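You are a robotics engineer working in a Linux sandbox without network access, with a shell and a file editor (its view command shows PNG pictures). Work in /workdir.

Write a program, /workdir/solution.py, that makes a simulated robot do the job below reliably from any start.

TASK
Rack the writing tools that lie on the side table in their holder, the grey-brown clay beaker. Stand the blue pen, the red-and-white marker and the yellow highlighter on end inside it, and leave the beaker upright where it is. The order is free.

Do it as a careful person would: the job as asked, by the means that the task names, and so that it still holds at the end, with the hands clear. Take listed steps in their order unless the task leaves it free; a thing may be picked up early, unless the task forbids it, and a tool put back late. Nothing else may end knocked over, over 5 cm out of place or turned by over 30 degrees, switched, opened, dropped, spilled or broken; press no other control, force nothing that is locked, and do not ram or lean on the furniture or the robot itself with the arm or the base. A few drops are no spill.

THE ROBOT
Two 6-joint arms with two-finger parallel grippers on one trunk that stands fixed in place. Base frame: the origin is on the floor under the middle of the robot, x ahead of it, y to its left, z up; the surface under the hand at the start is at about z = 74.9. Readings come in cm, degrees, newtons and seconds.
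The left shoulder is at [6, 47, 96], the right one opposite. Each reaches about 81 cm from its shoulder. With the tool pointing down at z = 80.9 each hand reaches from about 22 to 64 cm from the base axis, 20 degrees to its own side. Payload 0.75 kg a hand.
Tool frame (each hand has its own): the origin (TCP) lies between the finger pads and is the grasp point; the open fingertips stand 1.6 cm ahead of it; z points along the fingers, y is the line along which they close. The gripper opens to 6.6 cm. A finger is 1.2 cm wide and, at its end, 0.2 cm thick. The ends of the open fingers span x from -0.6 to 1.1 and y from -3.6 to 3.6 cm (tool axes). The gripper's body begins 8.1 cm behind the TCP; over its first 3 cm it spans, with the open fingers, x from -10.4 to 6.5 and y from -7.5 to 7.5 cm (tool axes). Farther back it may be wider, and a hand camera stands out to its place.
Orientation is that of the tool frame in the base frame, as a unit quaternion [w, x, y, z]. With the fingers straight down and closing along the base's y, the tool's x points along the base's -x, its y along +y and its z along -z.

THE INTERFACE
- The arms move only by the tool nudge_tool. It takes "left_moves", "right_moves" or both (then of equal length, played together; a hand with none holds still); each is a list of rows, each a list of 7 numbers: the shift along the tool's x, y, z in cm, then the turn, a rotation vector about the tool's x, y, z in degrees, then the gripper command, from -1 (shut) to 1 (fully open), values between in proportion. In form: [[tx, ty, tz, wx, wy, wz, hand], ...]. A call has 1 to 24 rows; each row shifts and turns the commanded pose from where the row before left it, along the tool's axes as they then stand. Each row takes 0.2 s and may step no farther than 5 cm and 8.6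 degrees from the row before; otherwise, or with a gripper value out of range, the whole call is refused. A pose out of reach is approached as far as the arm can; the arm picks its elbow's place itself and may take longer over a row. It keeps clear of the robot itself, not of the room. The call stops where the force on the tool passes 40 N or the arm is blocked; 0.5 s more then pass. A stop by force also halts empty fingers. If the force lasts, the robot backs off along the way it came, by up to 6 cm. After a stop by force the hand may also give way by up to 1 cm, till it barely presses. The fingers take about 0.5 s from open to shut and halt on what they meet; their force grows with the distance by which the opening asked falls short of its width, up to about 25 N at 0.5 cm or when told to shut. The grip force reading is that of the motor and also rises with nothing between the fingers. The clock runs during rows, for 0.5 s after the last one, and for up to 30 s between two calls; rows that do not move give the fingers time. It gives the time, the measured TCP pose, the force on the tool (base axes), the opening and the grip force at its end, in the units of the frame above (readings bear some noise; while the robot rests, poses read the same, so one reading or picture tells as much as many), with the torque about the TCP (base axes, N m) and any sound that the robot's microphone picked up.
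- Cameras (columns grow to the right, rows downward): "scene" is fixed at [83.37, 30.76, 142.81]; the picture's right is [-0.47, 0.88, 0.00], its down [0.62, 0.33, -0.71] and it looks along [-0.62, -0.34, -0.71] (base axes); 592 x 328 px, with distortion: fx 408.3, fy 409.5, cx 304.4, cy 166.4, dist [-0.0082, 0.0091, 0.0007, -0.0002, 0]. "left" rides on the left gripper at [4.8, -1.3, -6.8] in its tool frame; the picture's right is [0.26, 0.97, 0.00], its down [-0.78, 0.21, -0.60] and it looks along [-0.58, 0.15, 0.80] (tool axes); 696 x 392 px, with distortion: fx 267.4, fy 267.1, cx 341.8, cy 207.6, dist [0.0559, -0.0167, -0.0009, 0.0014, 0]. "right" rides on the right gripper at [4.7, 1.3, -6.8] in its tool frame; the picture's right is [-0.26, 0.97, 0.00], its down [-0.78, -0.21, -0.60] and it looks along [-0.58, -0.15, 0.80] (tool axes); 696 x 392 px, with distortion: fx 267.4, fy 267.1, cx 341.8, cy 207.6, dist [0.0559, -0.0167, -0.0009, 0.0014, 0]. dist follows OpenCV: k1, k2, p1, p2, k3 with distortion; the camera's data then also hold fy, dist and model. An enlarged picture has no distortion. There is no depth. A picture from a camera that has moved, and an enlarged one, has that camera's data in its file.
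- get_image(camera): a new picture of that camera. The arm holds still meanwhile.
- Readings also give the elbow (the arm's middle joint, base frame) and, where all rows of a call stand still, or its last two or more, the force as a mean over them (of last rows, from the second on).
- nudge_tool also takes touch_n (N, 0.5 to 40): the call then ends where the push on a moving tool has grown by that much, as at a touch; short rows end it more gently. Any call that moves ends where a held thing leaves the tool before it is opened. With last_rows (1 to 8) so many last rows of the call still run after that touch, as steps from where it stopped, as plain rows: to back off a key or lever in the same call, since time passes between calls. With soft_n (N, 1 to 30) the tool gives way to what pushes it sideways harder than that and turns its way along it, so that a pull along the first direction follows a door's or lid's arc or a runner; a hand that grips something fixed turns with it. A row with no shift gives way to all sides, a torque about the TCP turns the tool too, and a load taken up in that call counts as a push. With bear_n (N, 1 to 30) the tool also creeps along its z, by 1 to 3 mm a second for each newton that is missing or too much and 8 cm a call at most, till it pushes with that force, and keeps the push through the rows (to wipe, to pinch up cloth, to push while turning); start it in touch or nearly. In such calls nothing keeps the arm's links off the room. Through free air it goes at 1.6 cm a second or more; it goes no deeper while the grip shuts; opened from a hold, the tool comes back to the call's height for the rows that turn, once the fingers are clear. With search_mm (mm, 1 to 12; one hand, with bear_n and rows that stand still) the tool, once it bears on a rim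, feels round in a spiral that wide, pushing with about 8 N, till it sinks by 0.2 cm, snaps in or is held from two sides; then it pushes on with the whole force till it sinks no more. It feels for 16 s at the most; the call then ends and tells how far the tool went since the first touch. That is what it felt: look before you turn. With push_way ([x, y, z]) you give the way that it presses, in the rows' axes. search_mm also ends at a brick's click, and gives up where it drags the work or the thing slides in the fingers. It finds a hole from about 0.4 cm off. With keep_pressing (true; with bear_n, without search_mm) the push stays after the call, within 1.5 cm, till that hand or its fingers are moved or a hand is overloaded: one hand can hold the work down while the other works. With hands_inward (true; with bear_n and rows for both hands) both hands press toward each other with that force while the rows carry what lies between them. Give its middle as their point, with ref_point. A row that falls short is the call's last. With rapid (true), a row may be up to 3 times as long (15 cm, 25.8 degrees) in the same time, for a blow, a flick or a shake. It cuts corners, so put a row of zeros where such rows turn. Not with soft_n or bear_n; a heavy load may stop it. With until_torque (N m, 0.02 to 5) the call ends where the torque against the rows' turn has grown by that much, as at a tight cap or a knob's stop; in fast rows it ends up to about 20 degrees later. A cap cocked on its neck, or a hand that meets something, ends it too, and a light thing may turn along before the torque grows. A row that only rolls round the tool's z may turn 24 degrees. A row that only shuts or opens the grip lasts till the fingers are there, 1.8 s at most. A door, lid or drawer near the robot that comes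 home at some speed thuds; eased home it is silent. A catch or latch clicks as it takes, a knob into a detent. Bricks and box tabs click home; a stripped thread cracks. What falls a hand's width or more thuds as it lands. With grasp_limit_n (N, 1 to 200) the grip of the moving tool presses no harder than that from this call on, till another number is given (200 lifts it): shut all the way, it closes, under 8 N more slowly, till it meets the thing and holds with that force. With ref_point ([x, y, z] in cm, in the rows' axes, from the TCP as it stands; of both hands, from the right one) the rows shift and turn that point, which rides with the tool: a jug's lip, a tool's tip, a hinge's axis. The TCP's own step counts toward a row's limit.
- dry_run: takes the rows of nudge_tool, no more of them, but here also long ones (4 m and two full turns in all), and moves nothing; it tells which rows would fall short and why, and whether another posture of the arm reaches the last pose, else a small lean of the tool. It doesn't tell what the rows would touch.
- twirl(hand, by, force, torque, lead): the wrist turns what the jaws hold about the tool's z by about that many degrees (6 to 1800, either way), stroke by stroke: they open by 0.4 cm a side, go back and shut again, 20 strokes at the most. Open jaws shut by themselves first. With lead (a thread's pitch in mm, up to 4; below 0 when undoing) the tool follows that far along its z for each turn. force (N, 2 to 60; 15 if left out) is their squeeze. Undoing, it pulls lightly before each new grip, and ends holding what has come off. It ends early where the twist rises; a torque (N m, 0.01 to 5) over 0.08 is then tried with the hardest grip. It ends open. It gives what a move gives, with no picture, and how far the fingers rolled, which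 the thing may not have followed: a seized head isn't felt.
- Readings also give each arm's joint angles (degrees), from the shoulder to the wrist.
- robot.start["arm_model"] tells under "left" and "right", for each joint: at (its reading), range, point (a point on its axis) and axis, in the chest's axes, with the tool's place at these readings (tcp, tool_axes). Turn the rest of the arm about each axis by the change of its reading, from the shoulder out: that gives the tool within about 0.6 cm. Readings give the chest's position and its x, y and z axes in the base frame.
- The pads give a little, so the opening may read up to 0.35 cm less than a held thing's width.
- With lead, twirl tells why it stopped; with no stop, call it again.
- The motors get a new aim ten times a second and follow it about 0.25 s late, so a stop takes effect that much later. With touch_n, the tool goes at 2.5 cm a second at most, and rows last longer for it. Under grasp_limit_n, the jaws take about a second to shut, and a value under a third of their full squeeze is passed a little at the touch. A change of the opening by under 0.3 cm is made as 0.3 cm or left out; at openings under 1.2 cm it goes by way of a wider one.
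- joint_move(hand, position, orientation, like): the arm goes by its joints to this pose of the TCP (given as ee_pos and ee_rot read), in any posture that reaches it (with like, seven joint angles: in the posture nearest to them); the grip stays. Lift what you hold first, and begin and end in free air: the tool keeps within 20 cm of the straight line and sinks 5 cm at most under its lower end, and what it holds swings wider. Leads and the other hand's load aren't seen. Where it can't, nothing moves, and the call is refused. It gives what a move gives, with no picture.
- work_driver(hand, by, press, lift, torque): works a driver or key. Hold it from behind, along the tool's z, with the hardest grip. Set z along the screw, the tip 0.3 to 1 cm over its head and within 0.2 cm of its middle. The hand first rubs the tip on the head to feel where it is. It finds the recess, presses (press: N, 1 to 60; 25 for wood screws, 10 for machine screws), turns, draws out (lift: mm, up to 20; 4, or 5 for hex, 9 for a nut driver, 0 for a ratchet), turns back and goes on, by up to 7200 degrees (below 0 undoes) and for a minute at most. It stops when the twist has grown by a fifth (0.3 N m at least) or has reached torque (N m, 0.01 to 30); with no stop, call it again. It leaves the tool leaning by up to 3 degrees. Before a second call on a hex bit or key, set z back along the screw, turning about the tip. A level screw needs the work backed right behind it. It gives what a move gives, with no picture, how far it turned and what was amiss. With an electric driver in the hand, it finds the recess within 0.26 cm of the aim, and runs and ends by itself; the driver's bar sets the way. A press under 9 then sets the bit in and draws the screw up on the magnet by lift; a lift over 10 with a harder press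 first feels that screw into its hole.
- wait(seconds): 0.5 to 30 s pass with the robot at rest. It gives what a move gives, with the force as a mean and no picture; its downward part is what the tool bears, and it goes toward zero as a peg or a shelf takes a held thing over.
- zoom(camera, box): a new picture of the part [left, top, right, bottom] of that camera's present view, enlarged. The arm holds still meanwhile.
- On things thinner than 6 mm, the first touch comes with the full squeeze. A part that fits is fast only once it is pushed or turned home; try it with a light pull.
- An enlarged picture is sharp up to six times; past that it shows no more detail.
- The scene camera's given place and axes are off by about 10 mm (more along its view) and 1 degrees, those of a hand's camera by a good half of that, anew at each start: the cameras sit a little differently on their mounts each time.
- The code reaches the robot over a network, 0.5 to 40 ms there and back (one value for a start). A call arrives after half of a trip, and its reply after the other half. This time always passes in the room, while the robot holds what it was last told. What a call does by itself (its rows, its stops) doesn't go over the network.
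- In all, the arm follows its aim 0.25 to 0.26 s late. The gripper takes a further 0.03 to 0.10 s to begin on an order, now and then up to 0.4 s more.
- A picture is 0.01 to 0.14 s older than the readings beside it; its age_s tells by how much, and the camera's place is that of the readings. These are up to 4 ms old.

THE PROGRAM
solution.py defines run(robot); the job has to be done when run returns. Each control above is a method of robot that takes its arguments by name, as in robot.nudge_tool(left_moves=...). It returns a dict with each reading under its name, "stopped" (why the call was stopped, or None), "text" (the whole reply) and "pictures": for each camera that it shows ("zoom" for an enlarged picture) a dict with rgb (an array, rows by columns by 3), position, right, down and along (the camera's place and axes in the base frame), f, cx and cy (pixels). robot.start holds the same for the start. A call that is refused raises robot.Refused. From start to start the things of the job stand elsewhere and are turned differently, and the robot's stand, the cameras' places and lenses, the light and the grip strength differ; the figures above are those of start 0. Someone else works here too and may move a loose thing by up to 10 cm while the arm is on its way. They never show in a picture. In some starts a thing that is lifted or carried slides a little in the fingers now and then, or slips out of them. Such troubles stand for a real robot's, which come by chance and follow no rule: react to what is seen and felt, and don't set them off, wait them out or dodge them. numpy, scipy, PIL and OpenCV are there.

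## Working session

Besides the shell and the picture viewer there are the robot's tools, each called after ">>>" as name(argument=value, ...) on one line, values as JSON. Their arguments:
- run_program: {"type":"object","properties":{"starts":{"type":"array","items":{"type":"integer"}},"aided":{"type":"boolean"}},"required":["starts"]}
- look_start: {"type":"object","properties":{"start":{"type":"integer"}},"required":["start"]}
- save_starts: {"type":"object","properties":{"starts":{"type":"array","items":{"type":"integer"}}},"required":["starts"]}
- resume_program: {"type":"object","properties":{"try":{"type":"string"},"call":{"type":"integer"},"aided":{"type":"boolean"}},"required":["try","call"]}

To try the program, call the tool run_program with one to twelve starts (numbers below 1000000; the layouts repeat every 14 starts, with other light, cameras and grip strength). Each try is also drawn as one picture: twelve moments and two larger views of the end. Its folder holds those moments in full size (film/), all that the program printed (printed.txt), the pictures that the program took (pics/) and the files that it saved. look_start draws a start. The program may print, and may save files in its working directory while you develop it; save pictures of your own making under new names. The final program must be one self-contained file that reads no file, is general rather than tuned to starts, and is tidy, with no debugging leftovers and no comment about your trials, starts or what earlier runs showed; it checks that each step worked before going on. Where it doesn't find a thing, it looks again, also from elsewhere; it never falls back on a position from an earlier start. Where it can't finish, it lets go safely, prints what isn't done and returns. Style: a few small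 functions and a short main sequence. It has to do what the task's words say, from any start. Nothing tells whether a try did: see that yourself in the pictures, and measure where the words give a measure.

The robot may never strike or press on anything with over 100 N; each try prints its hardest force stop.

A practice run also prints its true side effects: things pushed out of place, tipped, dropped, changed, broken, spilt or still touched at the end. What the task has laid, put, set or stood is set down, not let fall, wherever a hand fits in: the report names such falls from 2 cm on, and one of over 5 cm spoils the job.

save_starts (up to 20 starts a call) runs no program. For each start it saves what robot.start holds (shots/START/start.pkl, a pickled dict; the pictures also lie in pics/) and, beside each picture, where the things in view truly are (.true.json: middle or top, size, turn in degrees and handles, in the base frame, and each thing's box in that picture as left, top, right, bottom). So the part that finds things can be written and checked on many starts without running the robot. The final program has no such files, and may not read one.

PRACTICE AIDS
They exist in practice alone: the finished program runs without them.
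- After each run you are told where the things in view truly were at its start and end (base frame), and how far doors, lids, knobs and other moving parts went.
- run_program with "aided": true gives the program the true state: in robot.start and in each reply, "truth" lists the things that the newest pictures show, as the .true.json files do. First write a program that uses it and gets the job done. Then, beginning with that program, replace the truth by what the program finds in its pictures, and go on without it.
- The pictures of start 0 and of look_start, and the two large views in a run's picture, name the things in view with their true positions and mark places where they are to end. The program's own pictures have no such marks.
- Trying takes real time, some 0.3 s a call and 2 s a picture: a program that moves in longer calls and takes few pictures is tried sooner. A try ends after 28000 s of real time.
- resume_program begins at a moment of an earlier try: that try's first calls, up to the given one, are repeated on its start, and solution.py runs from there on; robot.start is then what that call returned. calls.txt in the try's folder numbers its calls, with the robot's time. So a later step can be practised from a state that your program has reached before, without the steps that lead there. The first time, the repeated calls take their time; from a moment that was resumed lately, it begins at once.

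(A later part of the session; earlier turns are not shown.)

View /workdir/runs/022_start107/film.png

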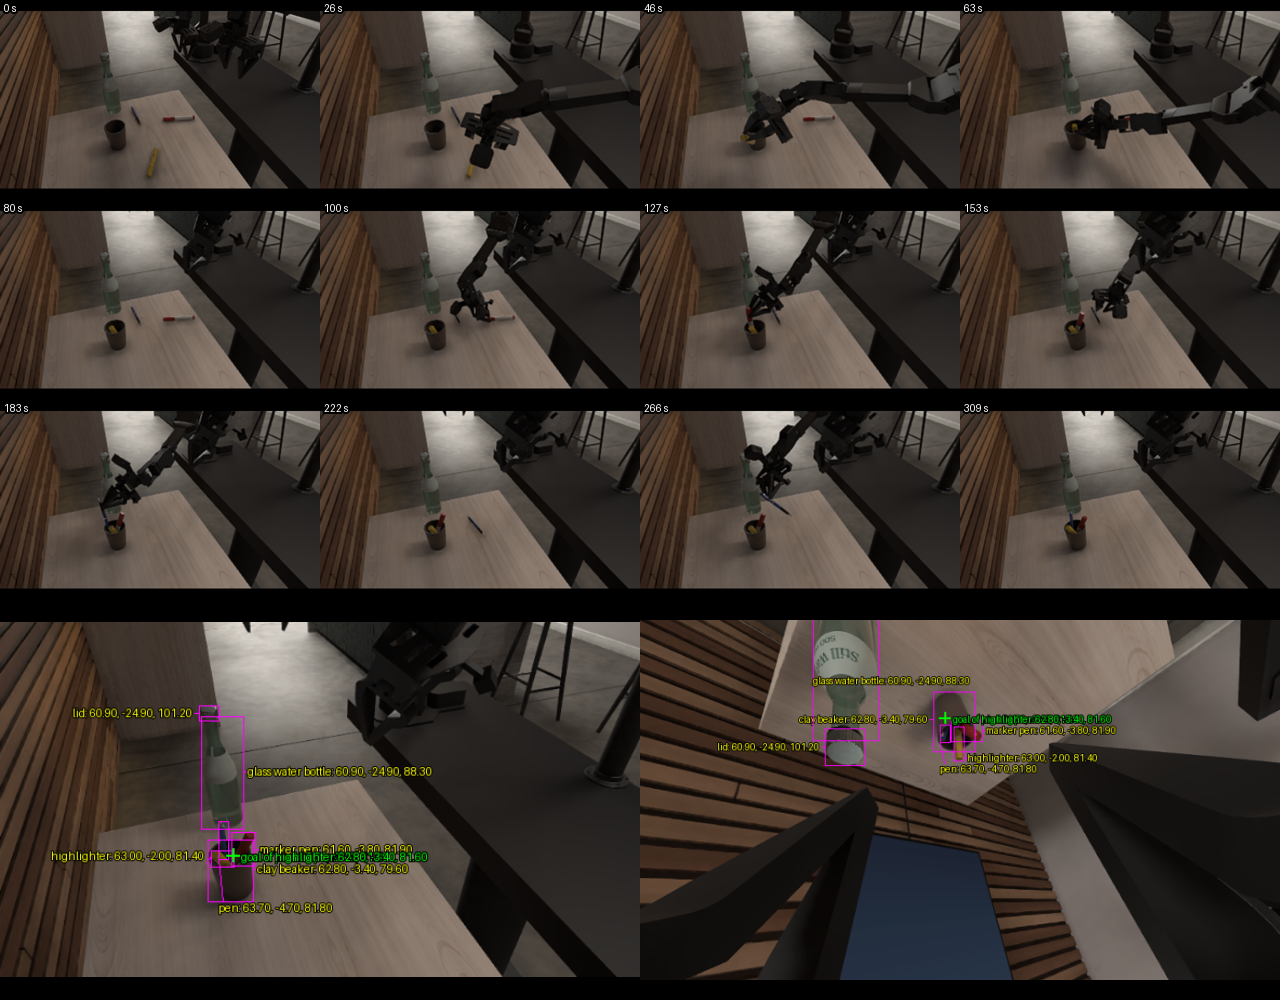

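```bash
cd /workdir && sed -n 1,420p solution.py
```

```text
"""Stands the highlighter, the marker and the pen in the clay beaker.

One hand takes a pen near an end, turns it upright and lowers it into a free part of the beaker,
while the scene camera and the other hand's camera measure its tip against the rim.
Lengths are in cm and angles in degrees. A thing's pose is the pair of end points of its axis.
"""
import itertools
from collections import Counter
from contextlib import contextmanager
from dataclasses import dataclass
from functools import partial

import cv2
import numpy as np
from scipy.spatial.transform import Rotation

X, Y, Z = np.eye(3)
FLAT = X + Y
TABLE_Z = 74.9
DECK_X, DECK_Z = 18.5, 85.0  # front and top of the space kept free around the robot's own deck
WORK_AREA = np.array([[19.0, -42.0], [82.0, 42.0]])
RNG = np.random.default_rng(0)


@dataclass(frozen=True)
class Thing:
    """A round thing. Its bands are (colour, from, to, radius, weight) along its axis."""
    name: str
    length: float
    radius: float
    bands: tuple = ()
    hold: float = 0  # how far from an end it is gripped


HIGHLIGHTER = Thing("highlighter", 12.2, 0.82, (("yellow", 0.8, 7.7, 0.8, 1), ("yellow", 8.05, 12.2, 0.8, 1)), 2.0)
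MARKER = Thing("marker", 13.5, 0.9, (("red", 0, 0.75, 0.85, 2.5), ("pale", 0.75, 8.6, 0.85, 0.25),
                                     ("red", 8.8, 13.5, 0.9, 1)), 2.6)
PEN = Thing("pen", 14.2, 0.52, (("blue", 0.9, 9.45, 0.52, 1), ("dark", 9.45, 12.9, 0.52, 0.7)), 3.3)
BEAKER = Thing("beaker", 9.5, 3.65)
BOTTLE = Thing("bottle", 27.0, 3.4, (("green", 0.5, 9.5, 3.4, 1), ("green", 19, 25, 1.4, 0.6)))
PENS = (HIGHLIGHTER, MARKER, PEN)
RIM_Z, MOUTH_RADIUS = TABLE_Z + BEAKER.length, 3.26
FLOOR_Z, FLOOR_RADIUS = TABLE_Z + 0.7, 2.7


class Retry(Exception):
    """A step did not work."""


@contextmanager
def carrying_on():
    try:
        yield
    except Retry as trouble:
        print(f"Setback: {trouble}.")


def best_of(options, complaint=""):
    """The (score, option) pair with the highest score; raises Retry if there is none."""
    best = max(options, key=lambda option: option[0], default=None)
    if best is None:
        raise Retry(complaint)
    return best


# ---------------------------------------------------------------- geometry

def norm(v):
    return np.linalg.norm(v, axis=-1)


def unit(v):
    return v / (norm(v)[..., None] + 1e-12)


def angle(a, b):
    return np.degrees(np.arccos(np.clip((unit(a) * unit(b)).sum(-1), -1, 1)))


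def turn(axis, degrees):
    return cv2.Rodrigues(axis * np.radians(degrees))[0]


def twist(start, end):
    """The rotation vector, in the axes start, that turns them into the axes end."""
    return Rotation.from_matrix(start.T @ end).as_rotvec(degrees=True)


def swing(a, b):
    """The least rotation that takes the direction a to b."""
    return turn(unit(np.cross(a, b)), angle(a, b))


def heading(degrees):
    a = np.radians(degrees)
    return np.stack([np.cos(a), np.sin(a), 0 * a], -1)


def frame(x, toward_y):
    """Axes (as columns) with the first along x and the second as near to toward_y as can be."""
    z = unit(np.cross(x, toward_y))
    return np.column_stack([unit(x), np.cross(z, unit(x)), z])


def axis_of(pose):
    return unit(pose[..., 1, :] - pose[..., 0, :])


def pose_from(middle, axis, length):
    return np.stack([middle - axis * length / 2, middle + axis * length / 2], -2)


def at_height(point, direction, z):
    """Where the line through the point meets the level z."""
    return point + direction * ((z - point[..., 2]) / (direction[..., 2] + 1e-9))[..., None]


def in_area(points, corners):
    return np.all((points[:, :2] > corners[0]) & (points[:, :2] < corners[1]), 1)


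def to_segment(points, pose):
    start, span = pose[0], pose[1] - pose[0]
    share = np.clip((points - start) @ span / (span @ span), 0, 1)
    return norm(points - start - share[..., None] * span)


def to_column(points, foot, radius, height):
    aside, above = norm((points - foot) * FLAT) - radius, points[..., 2] - foot[2] - height
    return np.hypot(np.maximum(aside, 0), np.maximum(above, 0)) + np.minimum(np.maximum(aside, above), 0)


# ---------------------------------------------------------------- vision

def ramp(value, low, high):
    return np.clip((value - low) / (high - low), 0, 1)


def colour_maps(rgb, blur, pixels):
    """How much each pixel is of each colour, judged against the table top, the palest of the given pixels."""
    smooth = cv2.GaussianBlur(rgb.astype(np.float32), (0, 0), blur)
    samples = smooth[pixels[:, 1], pixels[:, 0]]
    grey = samples.mean(1)
    low, high = np.percentile(grey, [75, 95])
    table = np.median(samples[(grey >= low) & (grey <= high)], axis=0)
    r, g, b = np.log(smooth / table + 0.04).transpose(2, 0, 1)
    light = (r + g + b) / 3
    return {"red": ramp(r - g + np.minimum(b - g, 0), 0.15, 0.6),
            "yellow": ramp(g - b - 1.5 * np.abs(r - g), 0.12, 0.5),
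            "blue": ramp(np.minimum(b - r, 1.6 * (b - g)), 0.18, 0.55),
            "green": ramp(np.minimum(2 * g - r - b, 2 * (g - r)), 0.06, 0.17),
            "dark": ramp(-light, 0.5, 1.1),
            "pale": ramp(light, -1.5, -0.7) * ramp(np.abs(r - b), 0.6, 0.35),
            "grey": ramp(g - r, -0.02, 0.02),
            "light": light,
            "clay": 3 * np.clip(r - g, -0.15, 0.1) - light}


class View:
    """An undistorted picture with the place and the axes (as rows) of its camera."""

    def __init__(self, robot, camera, box=None):
        self.robot, self.camera = robot, camera
        whole = [0, 0, *robot.start["pictures"][camera]["rgb"].shape[1::-1]]
        picture = robot.zoom(camera=camera, box=box or whole)["pictures"]["zoom"]
        self.origin = np.array(picture["position"], float)
        self.axes = np.array([picture[k] for k in ("right", "down", "along")], float)
        self.focal, self.centre = picture["f"], np.array([picture["cx"], picture["cy"]])
        self.size = np.array(picture["rgb"].shape[1::-1])
        pixels = np.argwhere(np.ones(self.size // 4)) * 4
        rays = self.rays(pixels)
        on_table = pixels[in_area(at_height(self.origin, rays, TABLE_Z), WORK_AREA) & (rays[:, 2] < 0)]
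        pixels = pixels if box or len(on_table) < 100 else on_table
        self.maps = colour_maps(picture["rgb"], 0.5 + self.focal / 1500, pixels)

    def project(self, points):
        local = (points - self.origin) @ self.axes.T
        return local[..., :2] / np.maximum(local[..., 2:], 0.1) * self.focal + self.centre

    def rays(self, pixels):
        return np.column_stack([(pixels - self.centre) / self.focal, np.ones(len(pixels))]) @ self.axes

    def sample(self, colour, points):
        """The colour map at the points; nan outside the picture."""
        pixels = self.project(points).astype(np.float32).reshape(len(points), -1, 2)
        values = cv2.remap(self.maps[colour], pixels, None, cv2.INTER_LINEAR, borderValue=np.nan)
        return values.reshape(points.shape[:-1])

    def closer(self, point, radius):
        """A new, enlarged picture of what lies around the point, with this view's camera pose."""
        middle = np.clip(self.project(point), 0, self.size)
        half = max(20, self.focal * radius / norm(point - self.origin))
        box = np.clip([middle - half, middle + half], 0, self.size - 1)
        view = View(self.robot, self.camera, box.astype(int).ravel().tolist())
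        view.origin, view.axes = self.origin, self.axes
        return view


def probe_points(view, poses, probes):
    """Places probes, given as (along the axis, aside, toward the camera), on each of the poses."""
    along = axis_of(poses)
    aside = unit(np.cross(along, view.origin - poses[:, 0]))
    points = poses[:, :1] + probes.reshape(-1, 3) @ np.stack([along, aside, np.cross(aside, along)], 1)
    return points.reshape(len(poses), *probes.shape)


def band_score(thing, view, poses, beaker=None, floor=-1):
    """How well the thing's bands stand out from what is around them: about 1 at best.

    Parts inside the beaker count only where they show in its mouth; with floor 0, hidden parts cost nothing.
    """
    across = np.array([-1.3, -0.72, 0, 0.72, 1.3])
    facing = (axis_of(poses) * unit(view.origin - poses.mean(1))).sum(1, keepdims=True)
    score = 0
    for colour, start, end, radius, weight in thing.bands:
        count = int((end - start) / 0.55) + 2
        along = np.r_[start - 0.2, np.linspace(start + 0.15, end - 0.15, count), end + 0.2]
        probes = np.broadcast_arrays(along[:, None], across * radius, np.sqrt(ramp(across ** 2, 1, 0)) * radius)
        points = probe_points(view, poses, np.stack(probes, -1))
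        values = view.sample(colour, points)
        contrast = values[..., 1:4].mean(-1) - values[..., ::4].mean(-1)
        contrast[(along - thing.length / 2) * np.sign(facing) > thing.length / 2] = np.nan
        if beaker is not None:
            spots = points[:, :, 2]
            off_mouth = norm((at_height(spots, view.origin - spots, RIM_Z) - beaker[0]) * FLAT) > MOUTH_RADIUS
            contrast[(spots[..., 2] < RIM_Z) & off_mouth] = np.nan
        score += weight * np.nansum(np.maximum(contrast[:, 1:-1] - 0.2, floor), 1) * (end - start) / count
        score -= weight * np.nansum(np.maximum(contrast[:, [0, -1]], 0), 1) * min(0.5, (end - start) / 4)
    best = 0.8 * sum(weight * (end - start) for _, start, end, _, weight in thing.bands)
    return score / best * ramp(np.abs(facing[:, 0]), 1, 0.85)


def ring(radius, degrees, height=BEAKER.length):
    """Probes around a thing's axis; 0 degrees is toward the camera."""
    return radius * heading(degrees)[:, ::-1] + height * X


def beaker_score(view, poses, step, floor=-1):
    """How well the beaker's outline and its dark mouth show, compared a step to each side of their edges."""
    def outline(grow):
        heights = np.linspace(1.2, 9, 10)
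        side = np.column_stack([heights, np.interp(heights, [0, 9.5], [3.1, BEAKER.radius]) + grow, 0 * heights])
        return np.vstack([side, side * [1, -1, 1], ring(3.0 + grow, np.arange(-50, 51, 20), 0.1),
                          ring(BEAKER.radius + grow, np.arange(90, 271, 15)),
                          ring(MOUTH_RADIUS + min(grow, 0.25), np.arange(0, 360, 10))])

    def sample(colour, probes):
        return view.sample(colour, probe_points(view, poses, probes))

    edges = np.tanh((sample("clay", outline(-step)) - sample("clay", outline(step))) / 0.25)
    mouth = sample("light", np.vstack([ring(r, np.arange(0, 360, 30)) for r in (1.2, 2.4)]))
    depth = np.median(sample("light", ring(3.5, np.arange(-50, 51, 25), 7)), 1) - np.percentile(mouth, 15, 1)
    return np.maximum(np.nan_to_num(edges), floor).mean(1) * ramp(np.nan_to_num(depth), 0, 0.45)


def wall_score(view, poses):
    """How even and brown the beaker's wall is, which tells it from the robot's grey limbs."""
    wall = probe_points(view, poses, np.array([ring(3.4, np.arange(-50, 51, 25), z) for z in (2.5, 4.7, 7)]))
    rough = np.nan_to_num(abs(np.diff(view.sample("light", wall), axis=1))).mean((1, 2))
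    return ramp(rough, 0.6, 0.15) * (1 - 0.6 * np.nan_to_num(view.sample("grey", wall)).mean((1, 2)))


def search(score, poses, spread, settle, rounds=14):
    """Best score and its pose, by ever finer random changes of the best of the given poses."""
    for spread in spread * 0.75 ** np.arange(rounds):
        poses = settle(poses)
        scores = score(poses)
        best = poses[np.argsort(-scores)[:16]]
        changes = RNG.normal(size=(16, len(best), 2, 3)) * RNG.random((16, len(best), 2, 1))
        changes += RNG.normal(size=(16, len(best), 1, 3)) * RNG.random((16, len(best), 1, 1))
        poses = np.vstack([best, *(best + spread * changes), *(best + 0.6 * (best[:4, None] - RNG.permutation(best)))])
    return scores.max(), best[0]


def rigid(thing, poses):
    return pose_from(poses.mean(1), axis_of(poses), thing.length)


def resting(thing, poses):
    """The nearest poses in which the thing lies or stands on the table."""
    lying = thing in PENS
    middle = poses.mean(1) * FLAT + Z * (TABLE_Z + (thing.radius if lying else thing.length / 2))
    return pose_from(middle, unit(axis_of(poses) * FLAT) if lying else Z, thing.length)


def table_score(thing, view, poses):
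    if thing is BEAKER:
        return beaker_score(view, poses, 0.4, floor=0) * wall_score(view, poses)
    return band_score(thing, view, poses)


def find_on_table(thing, view, near=None, within=0):
    """Score and pose of the thing as it lies or stands on the table, anywhere or near a point."""
    score, settle = partial(table_score, thing, view), partial(resting, thing)
    colour = thing.bands[0][0] if thing.bands else "dark"
    height = {BEAKER: BEAKER.length, BOTTLE: 4}.get(thing, thing.radius)
    spots = at_height(view.origin, view.rays(np.argwhere(view.maps[colour] > 0.5)[:, ::-1]), TABLE_Z + height)
    spots = spots[in_area(spots, WORK_AREA if near is None else (near[:2] - within, near[:2] + within))]
    if len(spots) < 5:
        return 0, None
    spots = np.unique(np.round(spots / 0.5), axis=0) * 0.5
    if thing not in PENS:
        return search(score, pose_from(spots, Z, thing.length), 1.0, settle)
    axes = heading(RNG.uniform(0, 360, 5000))
    middles = RNG.choice(spots, 5000) + axes * RNG.uniform(-0.5, 0.5, (5000, 1)) * thing.length
    value, pose = search(score, pose_from(middles, axes, thing.length), 1.0, settle)
    turned = pose[::-1] + axis_of(pose) * np.linspace(-10, 10, 60)[:, None, None]
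    return best_of([(value, pose), search(score, turned, 0.5, settle)])


def find_below(pen, view, planned):
    """Score and pose of a lying pen from a close view, in which its size also tells how high it lies."""
    def score(poses):
        return band_score(pen, view, poses) - ((poses - planned)[:, 0, 2] / 8) ** 2

    def level(poses):
        return pose_from(poses.mean(1), unit(axis_of(poses) * FLAT), pen.length)

    _, pose = find_on_table(pen, view, planned.mean(0), 12)
    if pose is None:
        return 0, planned
    starts = pose + RNG.uniform(-1, 1, (600, 1, 2)) @ [10 * axis_of(pose), 2.5 * unit(pose.mean(0) - view.origin)]
    return best_of(search(score, starts[:, ::order], 0.7, level) for order in (1, -1))


def track_on_table(pen, view, last):
    """Score and pose of a lying pen near its last pose, from a view that may show only one end."""
    def score(poses):
        strain = (norm(poses.mean(1) - last.mean(0)) / 3) ** 2 + (angle(axis_of(poses), axis_of(last)) / 6) ** 2
        return band_score(pen, view, poses) - 0.03 * strain

    return search(score, last + RNG.uniform(-3, 3, (3000, 1, 3)), 0.8, partial(resting, pen))


def find_closely(thing, view):
    """Finds the thing on the table in a whole picture, then once more in an enlarged one."""
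    _, pose = find_on_table(thing, view)
    if pose is None:
        return 0, None
    middle = pose.mean(0)
    return find_on_table(thing, view.closer(middle, thing.length / 2 + 3), middle, 9)


def view_beaker(robot, camera, near=None):
    """If the beaker is seen, yields a whole and a close view, levelled by its axis, and where they have its foot."""
    def score(step, poses):
        return beaker_score(close, poses, step) - (angle(axis_of(poses), Z) / (10 if camera == "scene" else 50)) ** 2

    whole = View(robot, camera)
    value, pose = find_on_table(BEAKER, whole, near, 18)
    if value < 0.44:
        return
    close = whole.closer(pose[1] - Z, 11)
    for step in (0.35, 0.12):
        starts = pose + unit(pose[1] - close.origin) * np.linspace(-6, 6, 50)[:, None, None]
        value, pose = search(partial(score, step), starts, 3 * step, partial(rigid, BEAKER))
    if value > 0.45:
        level = swing(axis_of(pose), Z)
        whole.axes = close.axes = close.axes @ level.T
        yield whole, close, close.origin + level @ (pose[0] - close.origin)


def find_in_hand(pen, views, beaker, expected, doubts):
    """How well the second best view shows a held pen, and its pose; doubts tell how far off each end may be."""
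    def score(poses):
        strain = ((norm(poses - expected) / doubts) ** 2).sum(1)
        return sum(band_score(pen, view, poses, beaker) for view in views) - 0.05 * np.log1p(strain)

    if len(views) < 2:
        return 0, None
    starts = expected + max(doubts) * (RNG.normal(size=(6000, 1, 3)) + RNG.normal(size=(6000, 2, 3)) / 3)
    _, pose = best_of(search(score, part, 1.5, partial(rigid, pen), 16) for part in np.split(starts, 3))
    support = sorted(band_score(pen, view, pose[None], beaker, floor=0)[0] for view in views)
    return support[-2] * (support[-1] > 0.25), pose


def find_in_beaker(pen, views, beaker, last):
    """The summed support of the views for the pen's likeliest pose standing in the beaker, and that pose."""
    def inside(points, radius):
        off = (points - beaker[0]) * FLAT
        return beaker[0] * FLAT + unit(off) * np.minimum(norm(off), radius - pen.radius)[:, None]

    def settle(poses):
        foot = inside(poses[:, 0], FLOOR_RADIUS) + Z * (FLOOR_Z + 0.2)
        axis = unit(inside(at_height(foot, poses[:, 1] - foot, RIM_Z), MOUTH_RADIUS) + Z * RIM_Z - foot)
        return np.stack([foot, foot + axis * pen.length], 1)

    def stand(order):
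        def score(poses):
            strain = 0 if last is None else np.minimum(norm(poses[:, 0] - last[::order][0]), 4)
            return sum(band_score(pen, view, poses[:, ::order], beaker) for view in views) - 0.03 * strain

        value, pose = search(score, beaker + RNG.uniform(-3, 3, (2500, 2, 3)) * FLAT, 1.0, settle)
        return value, pose[::order]

    _, pose = best_of([stand(1), stand(-1)])
    support = [band_score(pen, view, pose[None], beaker, floor=0)[0] for view in views]
    return sum(support), pose


def camera_offset(shut, opened, tcp, axes):
    """Score of the shut fingertips as found, and how far (tool axes) the camera then sits from where it is read."""
    tip = np.array([0.65, 0, 1.6])
    edges = tcp + np.vstack(np.linspace([tip, tip], tip + [[0.3, -0.68, -1.5], [0.3, 0.68, -1.5]], 16)) @ axes.T
    _, aside, inward = frame(tcp + axes @ tip - shut.origin, axes[:, 1]).T
    steps = np.arange(-1.8, 1.8, 0.05)
    shifts = np.array([a * aside + b * inward for a in steps for b in steps])
    shut.maps["finger"] = ramp(opened.maps["light"] - shut.maps["light"], 0.08, 0.3)
    score = sum(np.sign(depth) * shut.sample("finger", shifts[:, None] + edges + depth * inward).mean(1) / 2
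                for depth in (-0.15, -0.04, 0.04, 0.15))
    return np.nanmax(score), -shifts[np.nanargmax(score)] @ axes


# ---------------------------------------------------------------- arms

UPPER_ARM, FOREARM, HAND, ELBOW_BEND = 30.59, 30.0, 19.97, 11.3
JOINT_LOW, JOINT_HIGH = np.array([[-100, -90, 41, -160, 16, -156], [100, 66, 165, 160, 112, 156]])
JOINT_RESERVE = np.array([20, 3.5, 8, 14, 11, 18])  # beyond those limits, kept for corrections
CAMERA = np.array([4.8, 0, -6.8])
# The hand's shape as balls (x, y, z, radius) in the tool frame; a finger's y counts from its pad.
```

>>> run_program(starts=[112,113,114,115,116,117,118,119,120,121,126,127])

```text
start 112: the program ran to its end; ended at 309 s after 385 calls; force stops 0; side effects: none; picture: runs/023_start112/film.png
truly, at the start (base frame, cm): pen middle [40.5, -8.5, 75.4], turned -173.0 degrees; clay beaker middle [54.2, 8.2, 79.6], turned 111.0 degrees; marker pen middle [36.6, 3.2, 75.8], turned -66.0 degrees; highlighter middle [40.4, 16.3, 75.7], turned 11.0 degrees; lid middle [60.9, -13.2, 101.2], turned -20.0 degrees; glass water bottle middle [60.9, -13.2, 88.3], turned -20.0 degrees
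truly, at the end (base frame, cm): pen middle [54.9, 9.8, 82.0], turned 118.0 degrees; clay beaker middle [54.2, 8.2, 79.6], turned 112.0 degrees; marker pen middle [52.9, 8.0, 82.0], turned 36.0 degrees; highlighter middle [53.9, 6.3, 81.7], turned 82.0 degrees; lid middle [60.9, -13.2, 101.2], turned -20.0 degrees; glass water bottle middle [60.9, -13.2, 88.3], turned -20.0 degrees
Setback: the pen slipped out.
Setback: the pen slipped out.
The pen, the marker and the highlighter stand in the beaker.

start 113: the program ran to its end; ended at 220 s after 312 calls; force stops 0; side effects: none; picture: runs/023_start113/film.png
truly, at the start (base frame, cm): pen middle [50.1, -12.8, 75.4], turned 18.0 degrees; clay beaker middle [54.9, 6.0, 79.6], turned 99.0 degrees; marker pen middle [33.6, -13.5, 75.8], turned -15.0 degrees; highlighter middle [42.3, 12.3, 75.7], turned 44.0 degrees; lid middle [56.1, -22.2, 101.2], turned -20.0 degrees; glass water bottle middle [56.1, -22.2, 88.3], turned -20.0 degrees
truly, at the end (base frame, cm): pen middle [53.2, 6.8, 81.9], turned -81.0 degrees; clay beaker middle [54.9, 6.0, 79.6], turned 99.0 degrees; marker pen middle [54.4, 7.7, 82.3], turned 55.0 degrees; highlighter middle [55.3, 4.8, 81.5], turned 89.0 degrees; lid middle [56.1, -22.2, 101.2], turned -20.0 degrees; glass water bottle middle [56.1, -22.2, 88.3], turned -20.0 degrees
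The pen, the marker and the highlighter stand in the beaker.

start 114: the program ran to its end; ended at 233 s after 315 calls; force stops 0; side effects: none; picture: runs/023_start114/film.png
truly, at the start (base frame, cm): pen middle [48.5, -18.4, 75.4], turned -74.0 degrees; clay beaker middle [49.6, 4.5, 79.6], turned 125.0 degrees; marker pen middle [40.0, -2.5, 75.8], turned -98.0 degrees; highlighter middle [62.4, 13.9, 75.7], turned -5.0 degrees; lid middle [69.5, -12.2, 101.2], turned -20.0 degrees
truly, at the end (base frame, cm): pen middle [46.9, 4.5, 82.7], turned 180.0 degrees; clay beaker middle [49.6, 4.5, 79.6], turned 125.0 degrees; marker pen middle [49.6, 2.3, 82.3], turned -86.0 degrees; highlighter middle [49.8, 6.3, 81.6], turned -101.0 degrees; lid middle [69.5, -12.2, 101.2], turned -20.0 degrees
The pen, the marker and the highlighter stand in the beaker.

start 115: the program ran to its end; ended at 377 s after 453 calls; force stops 0; side effects: none; picture: runs/023_start115/film.png
truly, at the start (base frame, cm): pen middle [45.5, -11.0, 75.4], turned 53.0 degrees; clay beaker middle [49.6, 18.5, 79.6], turned -64.0 degrees; marker pen middle [43.4, 4.4, 75.8], turned -47.0 degrees; highlighter middle [35.7, 17.2, 75.7], turned -35.0 degrees; lid middle [65.9, -8.5, 101.2], turned -20.0 degrees; glass water bottle middle [65.9, -8.5, 88.3], turned -20.0 degrees
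truly, at the end (base frame, cm): pen middle [48.1, 17.3, 82.3], turned 71.0 degrees; clay beaker middle [49.6, 18.5, 79.6], turned -64.0 degrees; marker pen middle [49.9, 16.6, 82.4], turned 125.0 degrees; highlighter middle [51.4, 19.0, 81.7], turned 5.0 degrees; lid middle [65.9, -8.5, 101.2], turned -20.0 degrees; glass water bottle middle [65.9, -8.5, 88.3], turned -20.0 degrees
Setback: the pen slipped out.
Setback: the pen slipped out.
Setback: the fingers missed the pen.
The pen, the marker and the highlighter stand in the beaker.

start 116: the program ran to its end; ended at 229 s after 306 calls; force stops 0; side effects: none; picture: runs/023_start116/film.png
truly, at the start (base frame, cm): pen middle [44.4, -28.3, 75.4], turned 63.0 degrees; clay beaker middle [62.7, -1.5, 79.6], turned 69.0 degrees; marker pen middle [35.6, 1.8, 75.8], turned -16.0 degrees; highlighter middle [33.1, 12.1, 75.7], turned -152.0 degrees; lid middle [65.2, -22.2, 101.2], turned -20.0 degrees; glass water bottle middle [65.2, -22.2, 88.3], turned -20.0 degrees
truly, at the end (base frame, cm): pen middle [63.5, -0.9, 81.7], turned 44.0 degrees; clay beaker middle [62.7, -1.6, 79.6], turned 70.0 degrees; marker pen middle [62.8, -3.5, 82.3], turned -14.0 degrees; highlighter middle [61.6, -0.1, 81.6], turned -44.0 degrees; lid middle [65.2, -22.2, 101.2], turned -20.0 degrees; glass water bottle middle [65.2, -22.2, 88.3], turned -20.0 degrees
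The pen, the marker and the highlighter stand in the beaker.

start 117: the program ran to its end; ended at 350 s after 436 calls; force stops 0; side effects: none; picture: runs/023_start117/film.png
truly, at the start (base frame, cm): pen middle [50.2, -14.1, 75.4], turned 180.0 degrees; clay beaker middle [57.7, -5.5, 79.6], turned 147.0 degrees; marker pen middle [31.2, -11.9, 75.8], turned -92.0 degrees; highlighter middle [52.1, 10.8, 75.7], turned -15.0 degrees; lid middle [65.2, -22.2, 101.2], turned -20.0 degrees; glass water bottle middle [65.2, -22.2, 88.3], turned -20.0 degrees
truly, at the end (base frame, cm): pen middle [56.9, -6.9, 81.8], turned -77.0 degrees; clay beaker middle [57.7, -5.5, 79.6], turned 147.0 degrees; marker pen middle [57.3, -5.0, 82.3], turned 45.0 degrees; highlighter middle [58.6, -6.5, 81.5], turned 172.0 degrees; lid middle [65.2, -22.2, 101.2], turned -20.0 degrees; glass water bottle middle [65.2, -22.2, 88.3], turned -20.0 degrees
Setback: the marker met something on its way into the beaker.
The pen, the marker and the highlighter stand in the beaker.

start 118: the program ran to its end; ended at 234 s after 305 calls; force stops 0; side effects: none; picture: runs/023_start118/film.png
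truly, at the start (base frame, cm): pen middle [38.9, -2.8, 75.4], turned -47.0 degrees; clay beaker middle [61.9, 14.6, 79.6], turned -17.0 degrees; marker pen middle [41.4, 14.2, 75.8], turned -10.0 degrees; highlighter middle [50.0, 25.6, 75.7], turned 6.0 degrees; lid middle [65.9, -1.9, 101.2], turned -20.0 degrees; glass water bottle middle [65.9, -1.9, 88.3], turned -20.0 degrees
truly, at the end (base frame, cm): pen middle [62.5, 13.5, 81.8], turned 158.0 degrees; clay beaker middle [61.9, 14.6, 79.6], turned -17.0 degrees; marker pen middle [63.3, 15.3, 82.0], turned -109.0 degrees; highlighter middle [62.0, 16.4, 81.6], turned -96.0 degrees; lid middle [65.9, -1.9, 101.2], turned -20.0 degrees; glass water bottle middle [65.9, -1.9, 88.3], turned -20.0 degrees
The pen, the marker and the highlighter stand in the beaker.

start 119: the program ran to its end; ended at 244 s after 313 calls; force stops 0; side effects: none; picture: runs/023_start119/film.png
truly, at the start (base frame, cm): pen middle [31.4, -14.0, 75.4], turned -73.0 degrees; clay beaker middle [55.8, -13.5, 79.6], turned -112.0 degrees; marker pen middle [41.6, -10.3, 75.8], turned 40.0 degrees; highlighter middle [39.5, 6.4, 75.7], turned -112.0 degrees; lid middle [55.9, -24.2, 101.2], turned -20.0 degrees; glass water bottle middle [55.9, -24.2, 88.3], turned -20.0 degrees
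truly, at the end (base frame, cm): pen middle [55.0, -15.7, 82.4], turned -60.0 degrees; clay beaker middle [55.8, -13.5, 79.6], turned -112.0 degrees; marker pen middle [56.3, -14.9, 82.3], turned -120.0 degrees; highlighter middle [55.6, -11.7, 81.7], turned 91.0 degrees; lid middle [55.9, -24.2, 101.2], turned -20.0 degrees; glass water bottle middle [55.9, -24.2, 88.3], turned -20.0 degrees
The pen, the marker and the highlighter stand in the beaker.

start 120: the program ran to its end; ended at 237 s after 307 calls; force stops 0; side effects: none; picture: runs/023_start120/film.png
truly, at the start (base frame, cm): pen middle [45.7, -24.9, 75.4], turned 144.0 degrees; clay beaker middle [47.1, 2.3, 79.6], turned -180.0 degrees; marker pen middle [34.7, 5.6, 75.8], turned -84.0 degrees; highlighter middle [45.0, 13.3, 75.7], turned -173.0 degrees; lid middle [62.7, -22.2, 101.2], turned -20.0 degrees; glass water bottle middle [62.7, -22.2, 88.3], turned -20.0 degrees
truly, at the end (base frame, cm): pen middle [47.2, 3.5, 81.8], turned 58.0 degrees; clay beaker middle [47.1, 2.3, 79.6], turned -180.0 degrees; marker pen middle [47.5, 0.9, 82.3], turned -5.0 degrees; highlighter middle [48.5, 3.1, 81.6], turned 11.0 degrees; lid middle [62.7, -22.2, 101.2], turned -20.0 degrees
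The pen, the marker and the highlighter stand in the beaker.

start 121: the program ran to its end; ended at 355 s after 626 calls; force stops 0; side effects: pen was dropped, not set down; picture: runs/023_start121/film.png
truly, at the start (base frame, cm): pen middle [52.7, -17.1, 75.4], turned 94.0 degrees; clay beaker middle [62.8, -3.4, 79.6], turned -31.0 degrees; marker pen middle [35.8, -8.7, 75.8], turned -14.0 degrees; highlighter middle [52.9, 8.9, 75.7], turned 60.0 degrees; lid middle [60.9, -24.9, 101.2], turned -20.0 degrees; glass water bottle middle [60.9, -24.9, 88.3], turned -20.0 degrees
truly, at the end (base frame, cm): pen middle [79.9, 6.4, 75.3], turned -162.0 degrees; clay beaker middle [62.8, -3.4, 79.6], turned -31.0 degrees; marker pen middle [61.8, -5.0, 82.2], turned -154.0 degrees; highlighter middle [62.4, -1.6, 81.7], turned 95.0 degrees; lid middle [60.9, -24.9, 101.2], turned -20.0 degrees; glass water bottle middle [60.9, -24.9, 88.3], turned -20.0 degrees
Setback: the highlighter slipped out.
Setback: the pen slipped out.
Setback: the pen slipped out.
Setback: the pen cannot be reached.
Setback: the pen cannot be reached.
Setback: the pen cannot be reached.
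Setback: the pen cannot be reached.
Setback: the pen cannot be reached.
Setback: the pen cannot be reached.
Setback: the pen cannot be reached.
Setback: the pen cannot be reached.
Setback: the pen cannot be reached.
Setback: the pen cannot be reached.
Setback: the pen cannot be reached.
Setback: the pen cannot be reached.
Setback: the pen cannot be reached.
Setback: the pen cannot be reached.
Setback: the pen cannot be reached.
Not seen standing in the beaker: pen

start 126: the program ran to its end; ended at 257 s after 321 calls; force stops 0; side effects: none; picture: runs/023_start126/film.png
truly, at the start (base frame, cm): pen middle [40.5, -8.5, 75.4], turned -173.0 degrees; clay beaker middle [54.2, 8.2, 79.6], turned 111.0 degrees; marker pen middle [36.6, 3.2, 75.8], turned -66.0 degrees; highlighter middle [40.4, 16.3, 75.7], turned 11.0 degrees; lid middle [60.9, -13.2, 101.2], turned -20.0 degrees; glass water bottle middle [60.9, -13.2, 88.3], turned -20.0 degrees
truly, at the end (base frame, cm): pen middle [54.0, 9.6, 81.9], turned 60.0 degrees; clay beaker middle [54.2, 8.2, 79.6], turned 111.0 degrees; marker pen middle [53.5, 6.5, 82.2], turned -154.0 degrees; highlighter middle [55.2, 9.6, 81.6], turned -142.0 degrees; lid middle [60.9, -13.2, 101.2], turned -20.0 degrees; glass water bottle middle [60.9, -13.2, 88.3], turned -20.0 degrees
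The pen, the marker and the highlighter stand in the beaker.

start 127: the program ran to its end; ended at 226 s after 297 calls; force stops 0; side effects: none; picture: runs/023_start127/film.png
truly, at the start (base frame, cm): pen middle [50.1, -12.8, 75.4], turned 18.0 degrees; clay beaker middle [54.9, 6.0, 79.6], turned 99.0 degrees; marker pen middle [33.6, -13.5, 75.8], turned -15.0 degrees; highlighter middle [42.3, 12.3, 75.7], turned 44.0 degrees; lid middle [56.1, -22.2, 101.2], turned -20.0 degrees; glass water bottle middle [56.1, -22.2, 88.3], turned -20.0 degrees
truly, at the end (base frame, cm): pen middle [52.3, 6.0, 82.6], turned 14.0 degrees; clay beaker middle [54.9, 6.0, 79.6], turned 99.0 degrees; marker pen middle [55.4, 4.2, 82.3], turned 93.0 degrees; highlighter middle [55.0, 7.8, 81.7], turned -89.0 degrees; lid middle [56.1, -22.2, 101.2], turned -20.0 degrees; glass water bottle middle [56.1, -22.2, 88.3], turned -20.0 degrees
The pen, the marker and the highlighter stand in the beaker.
```

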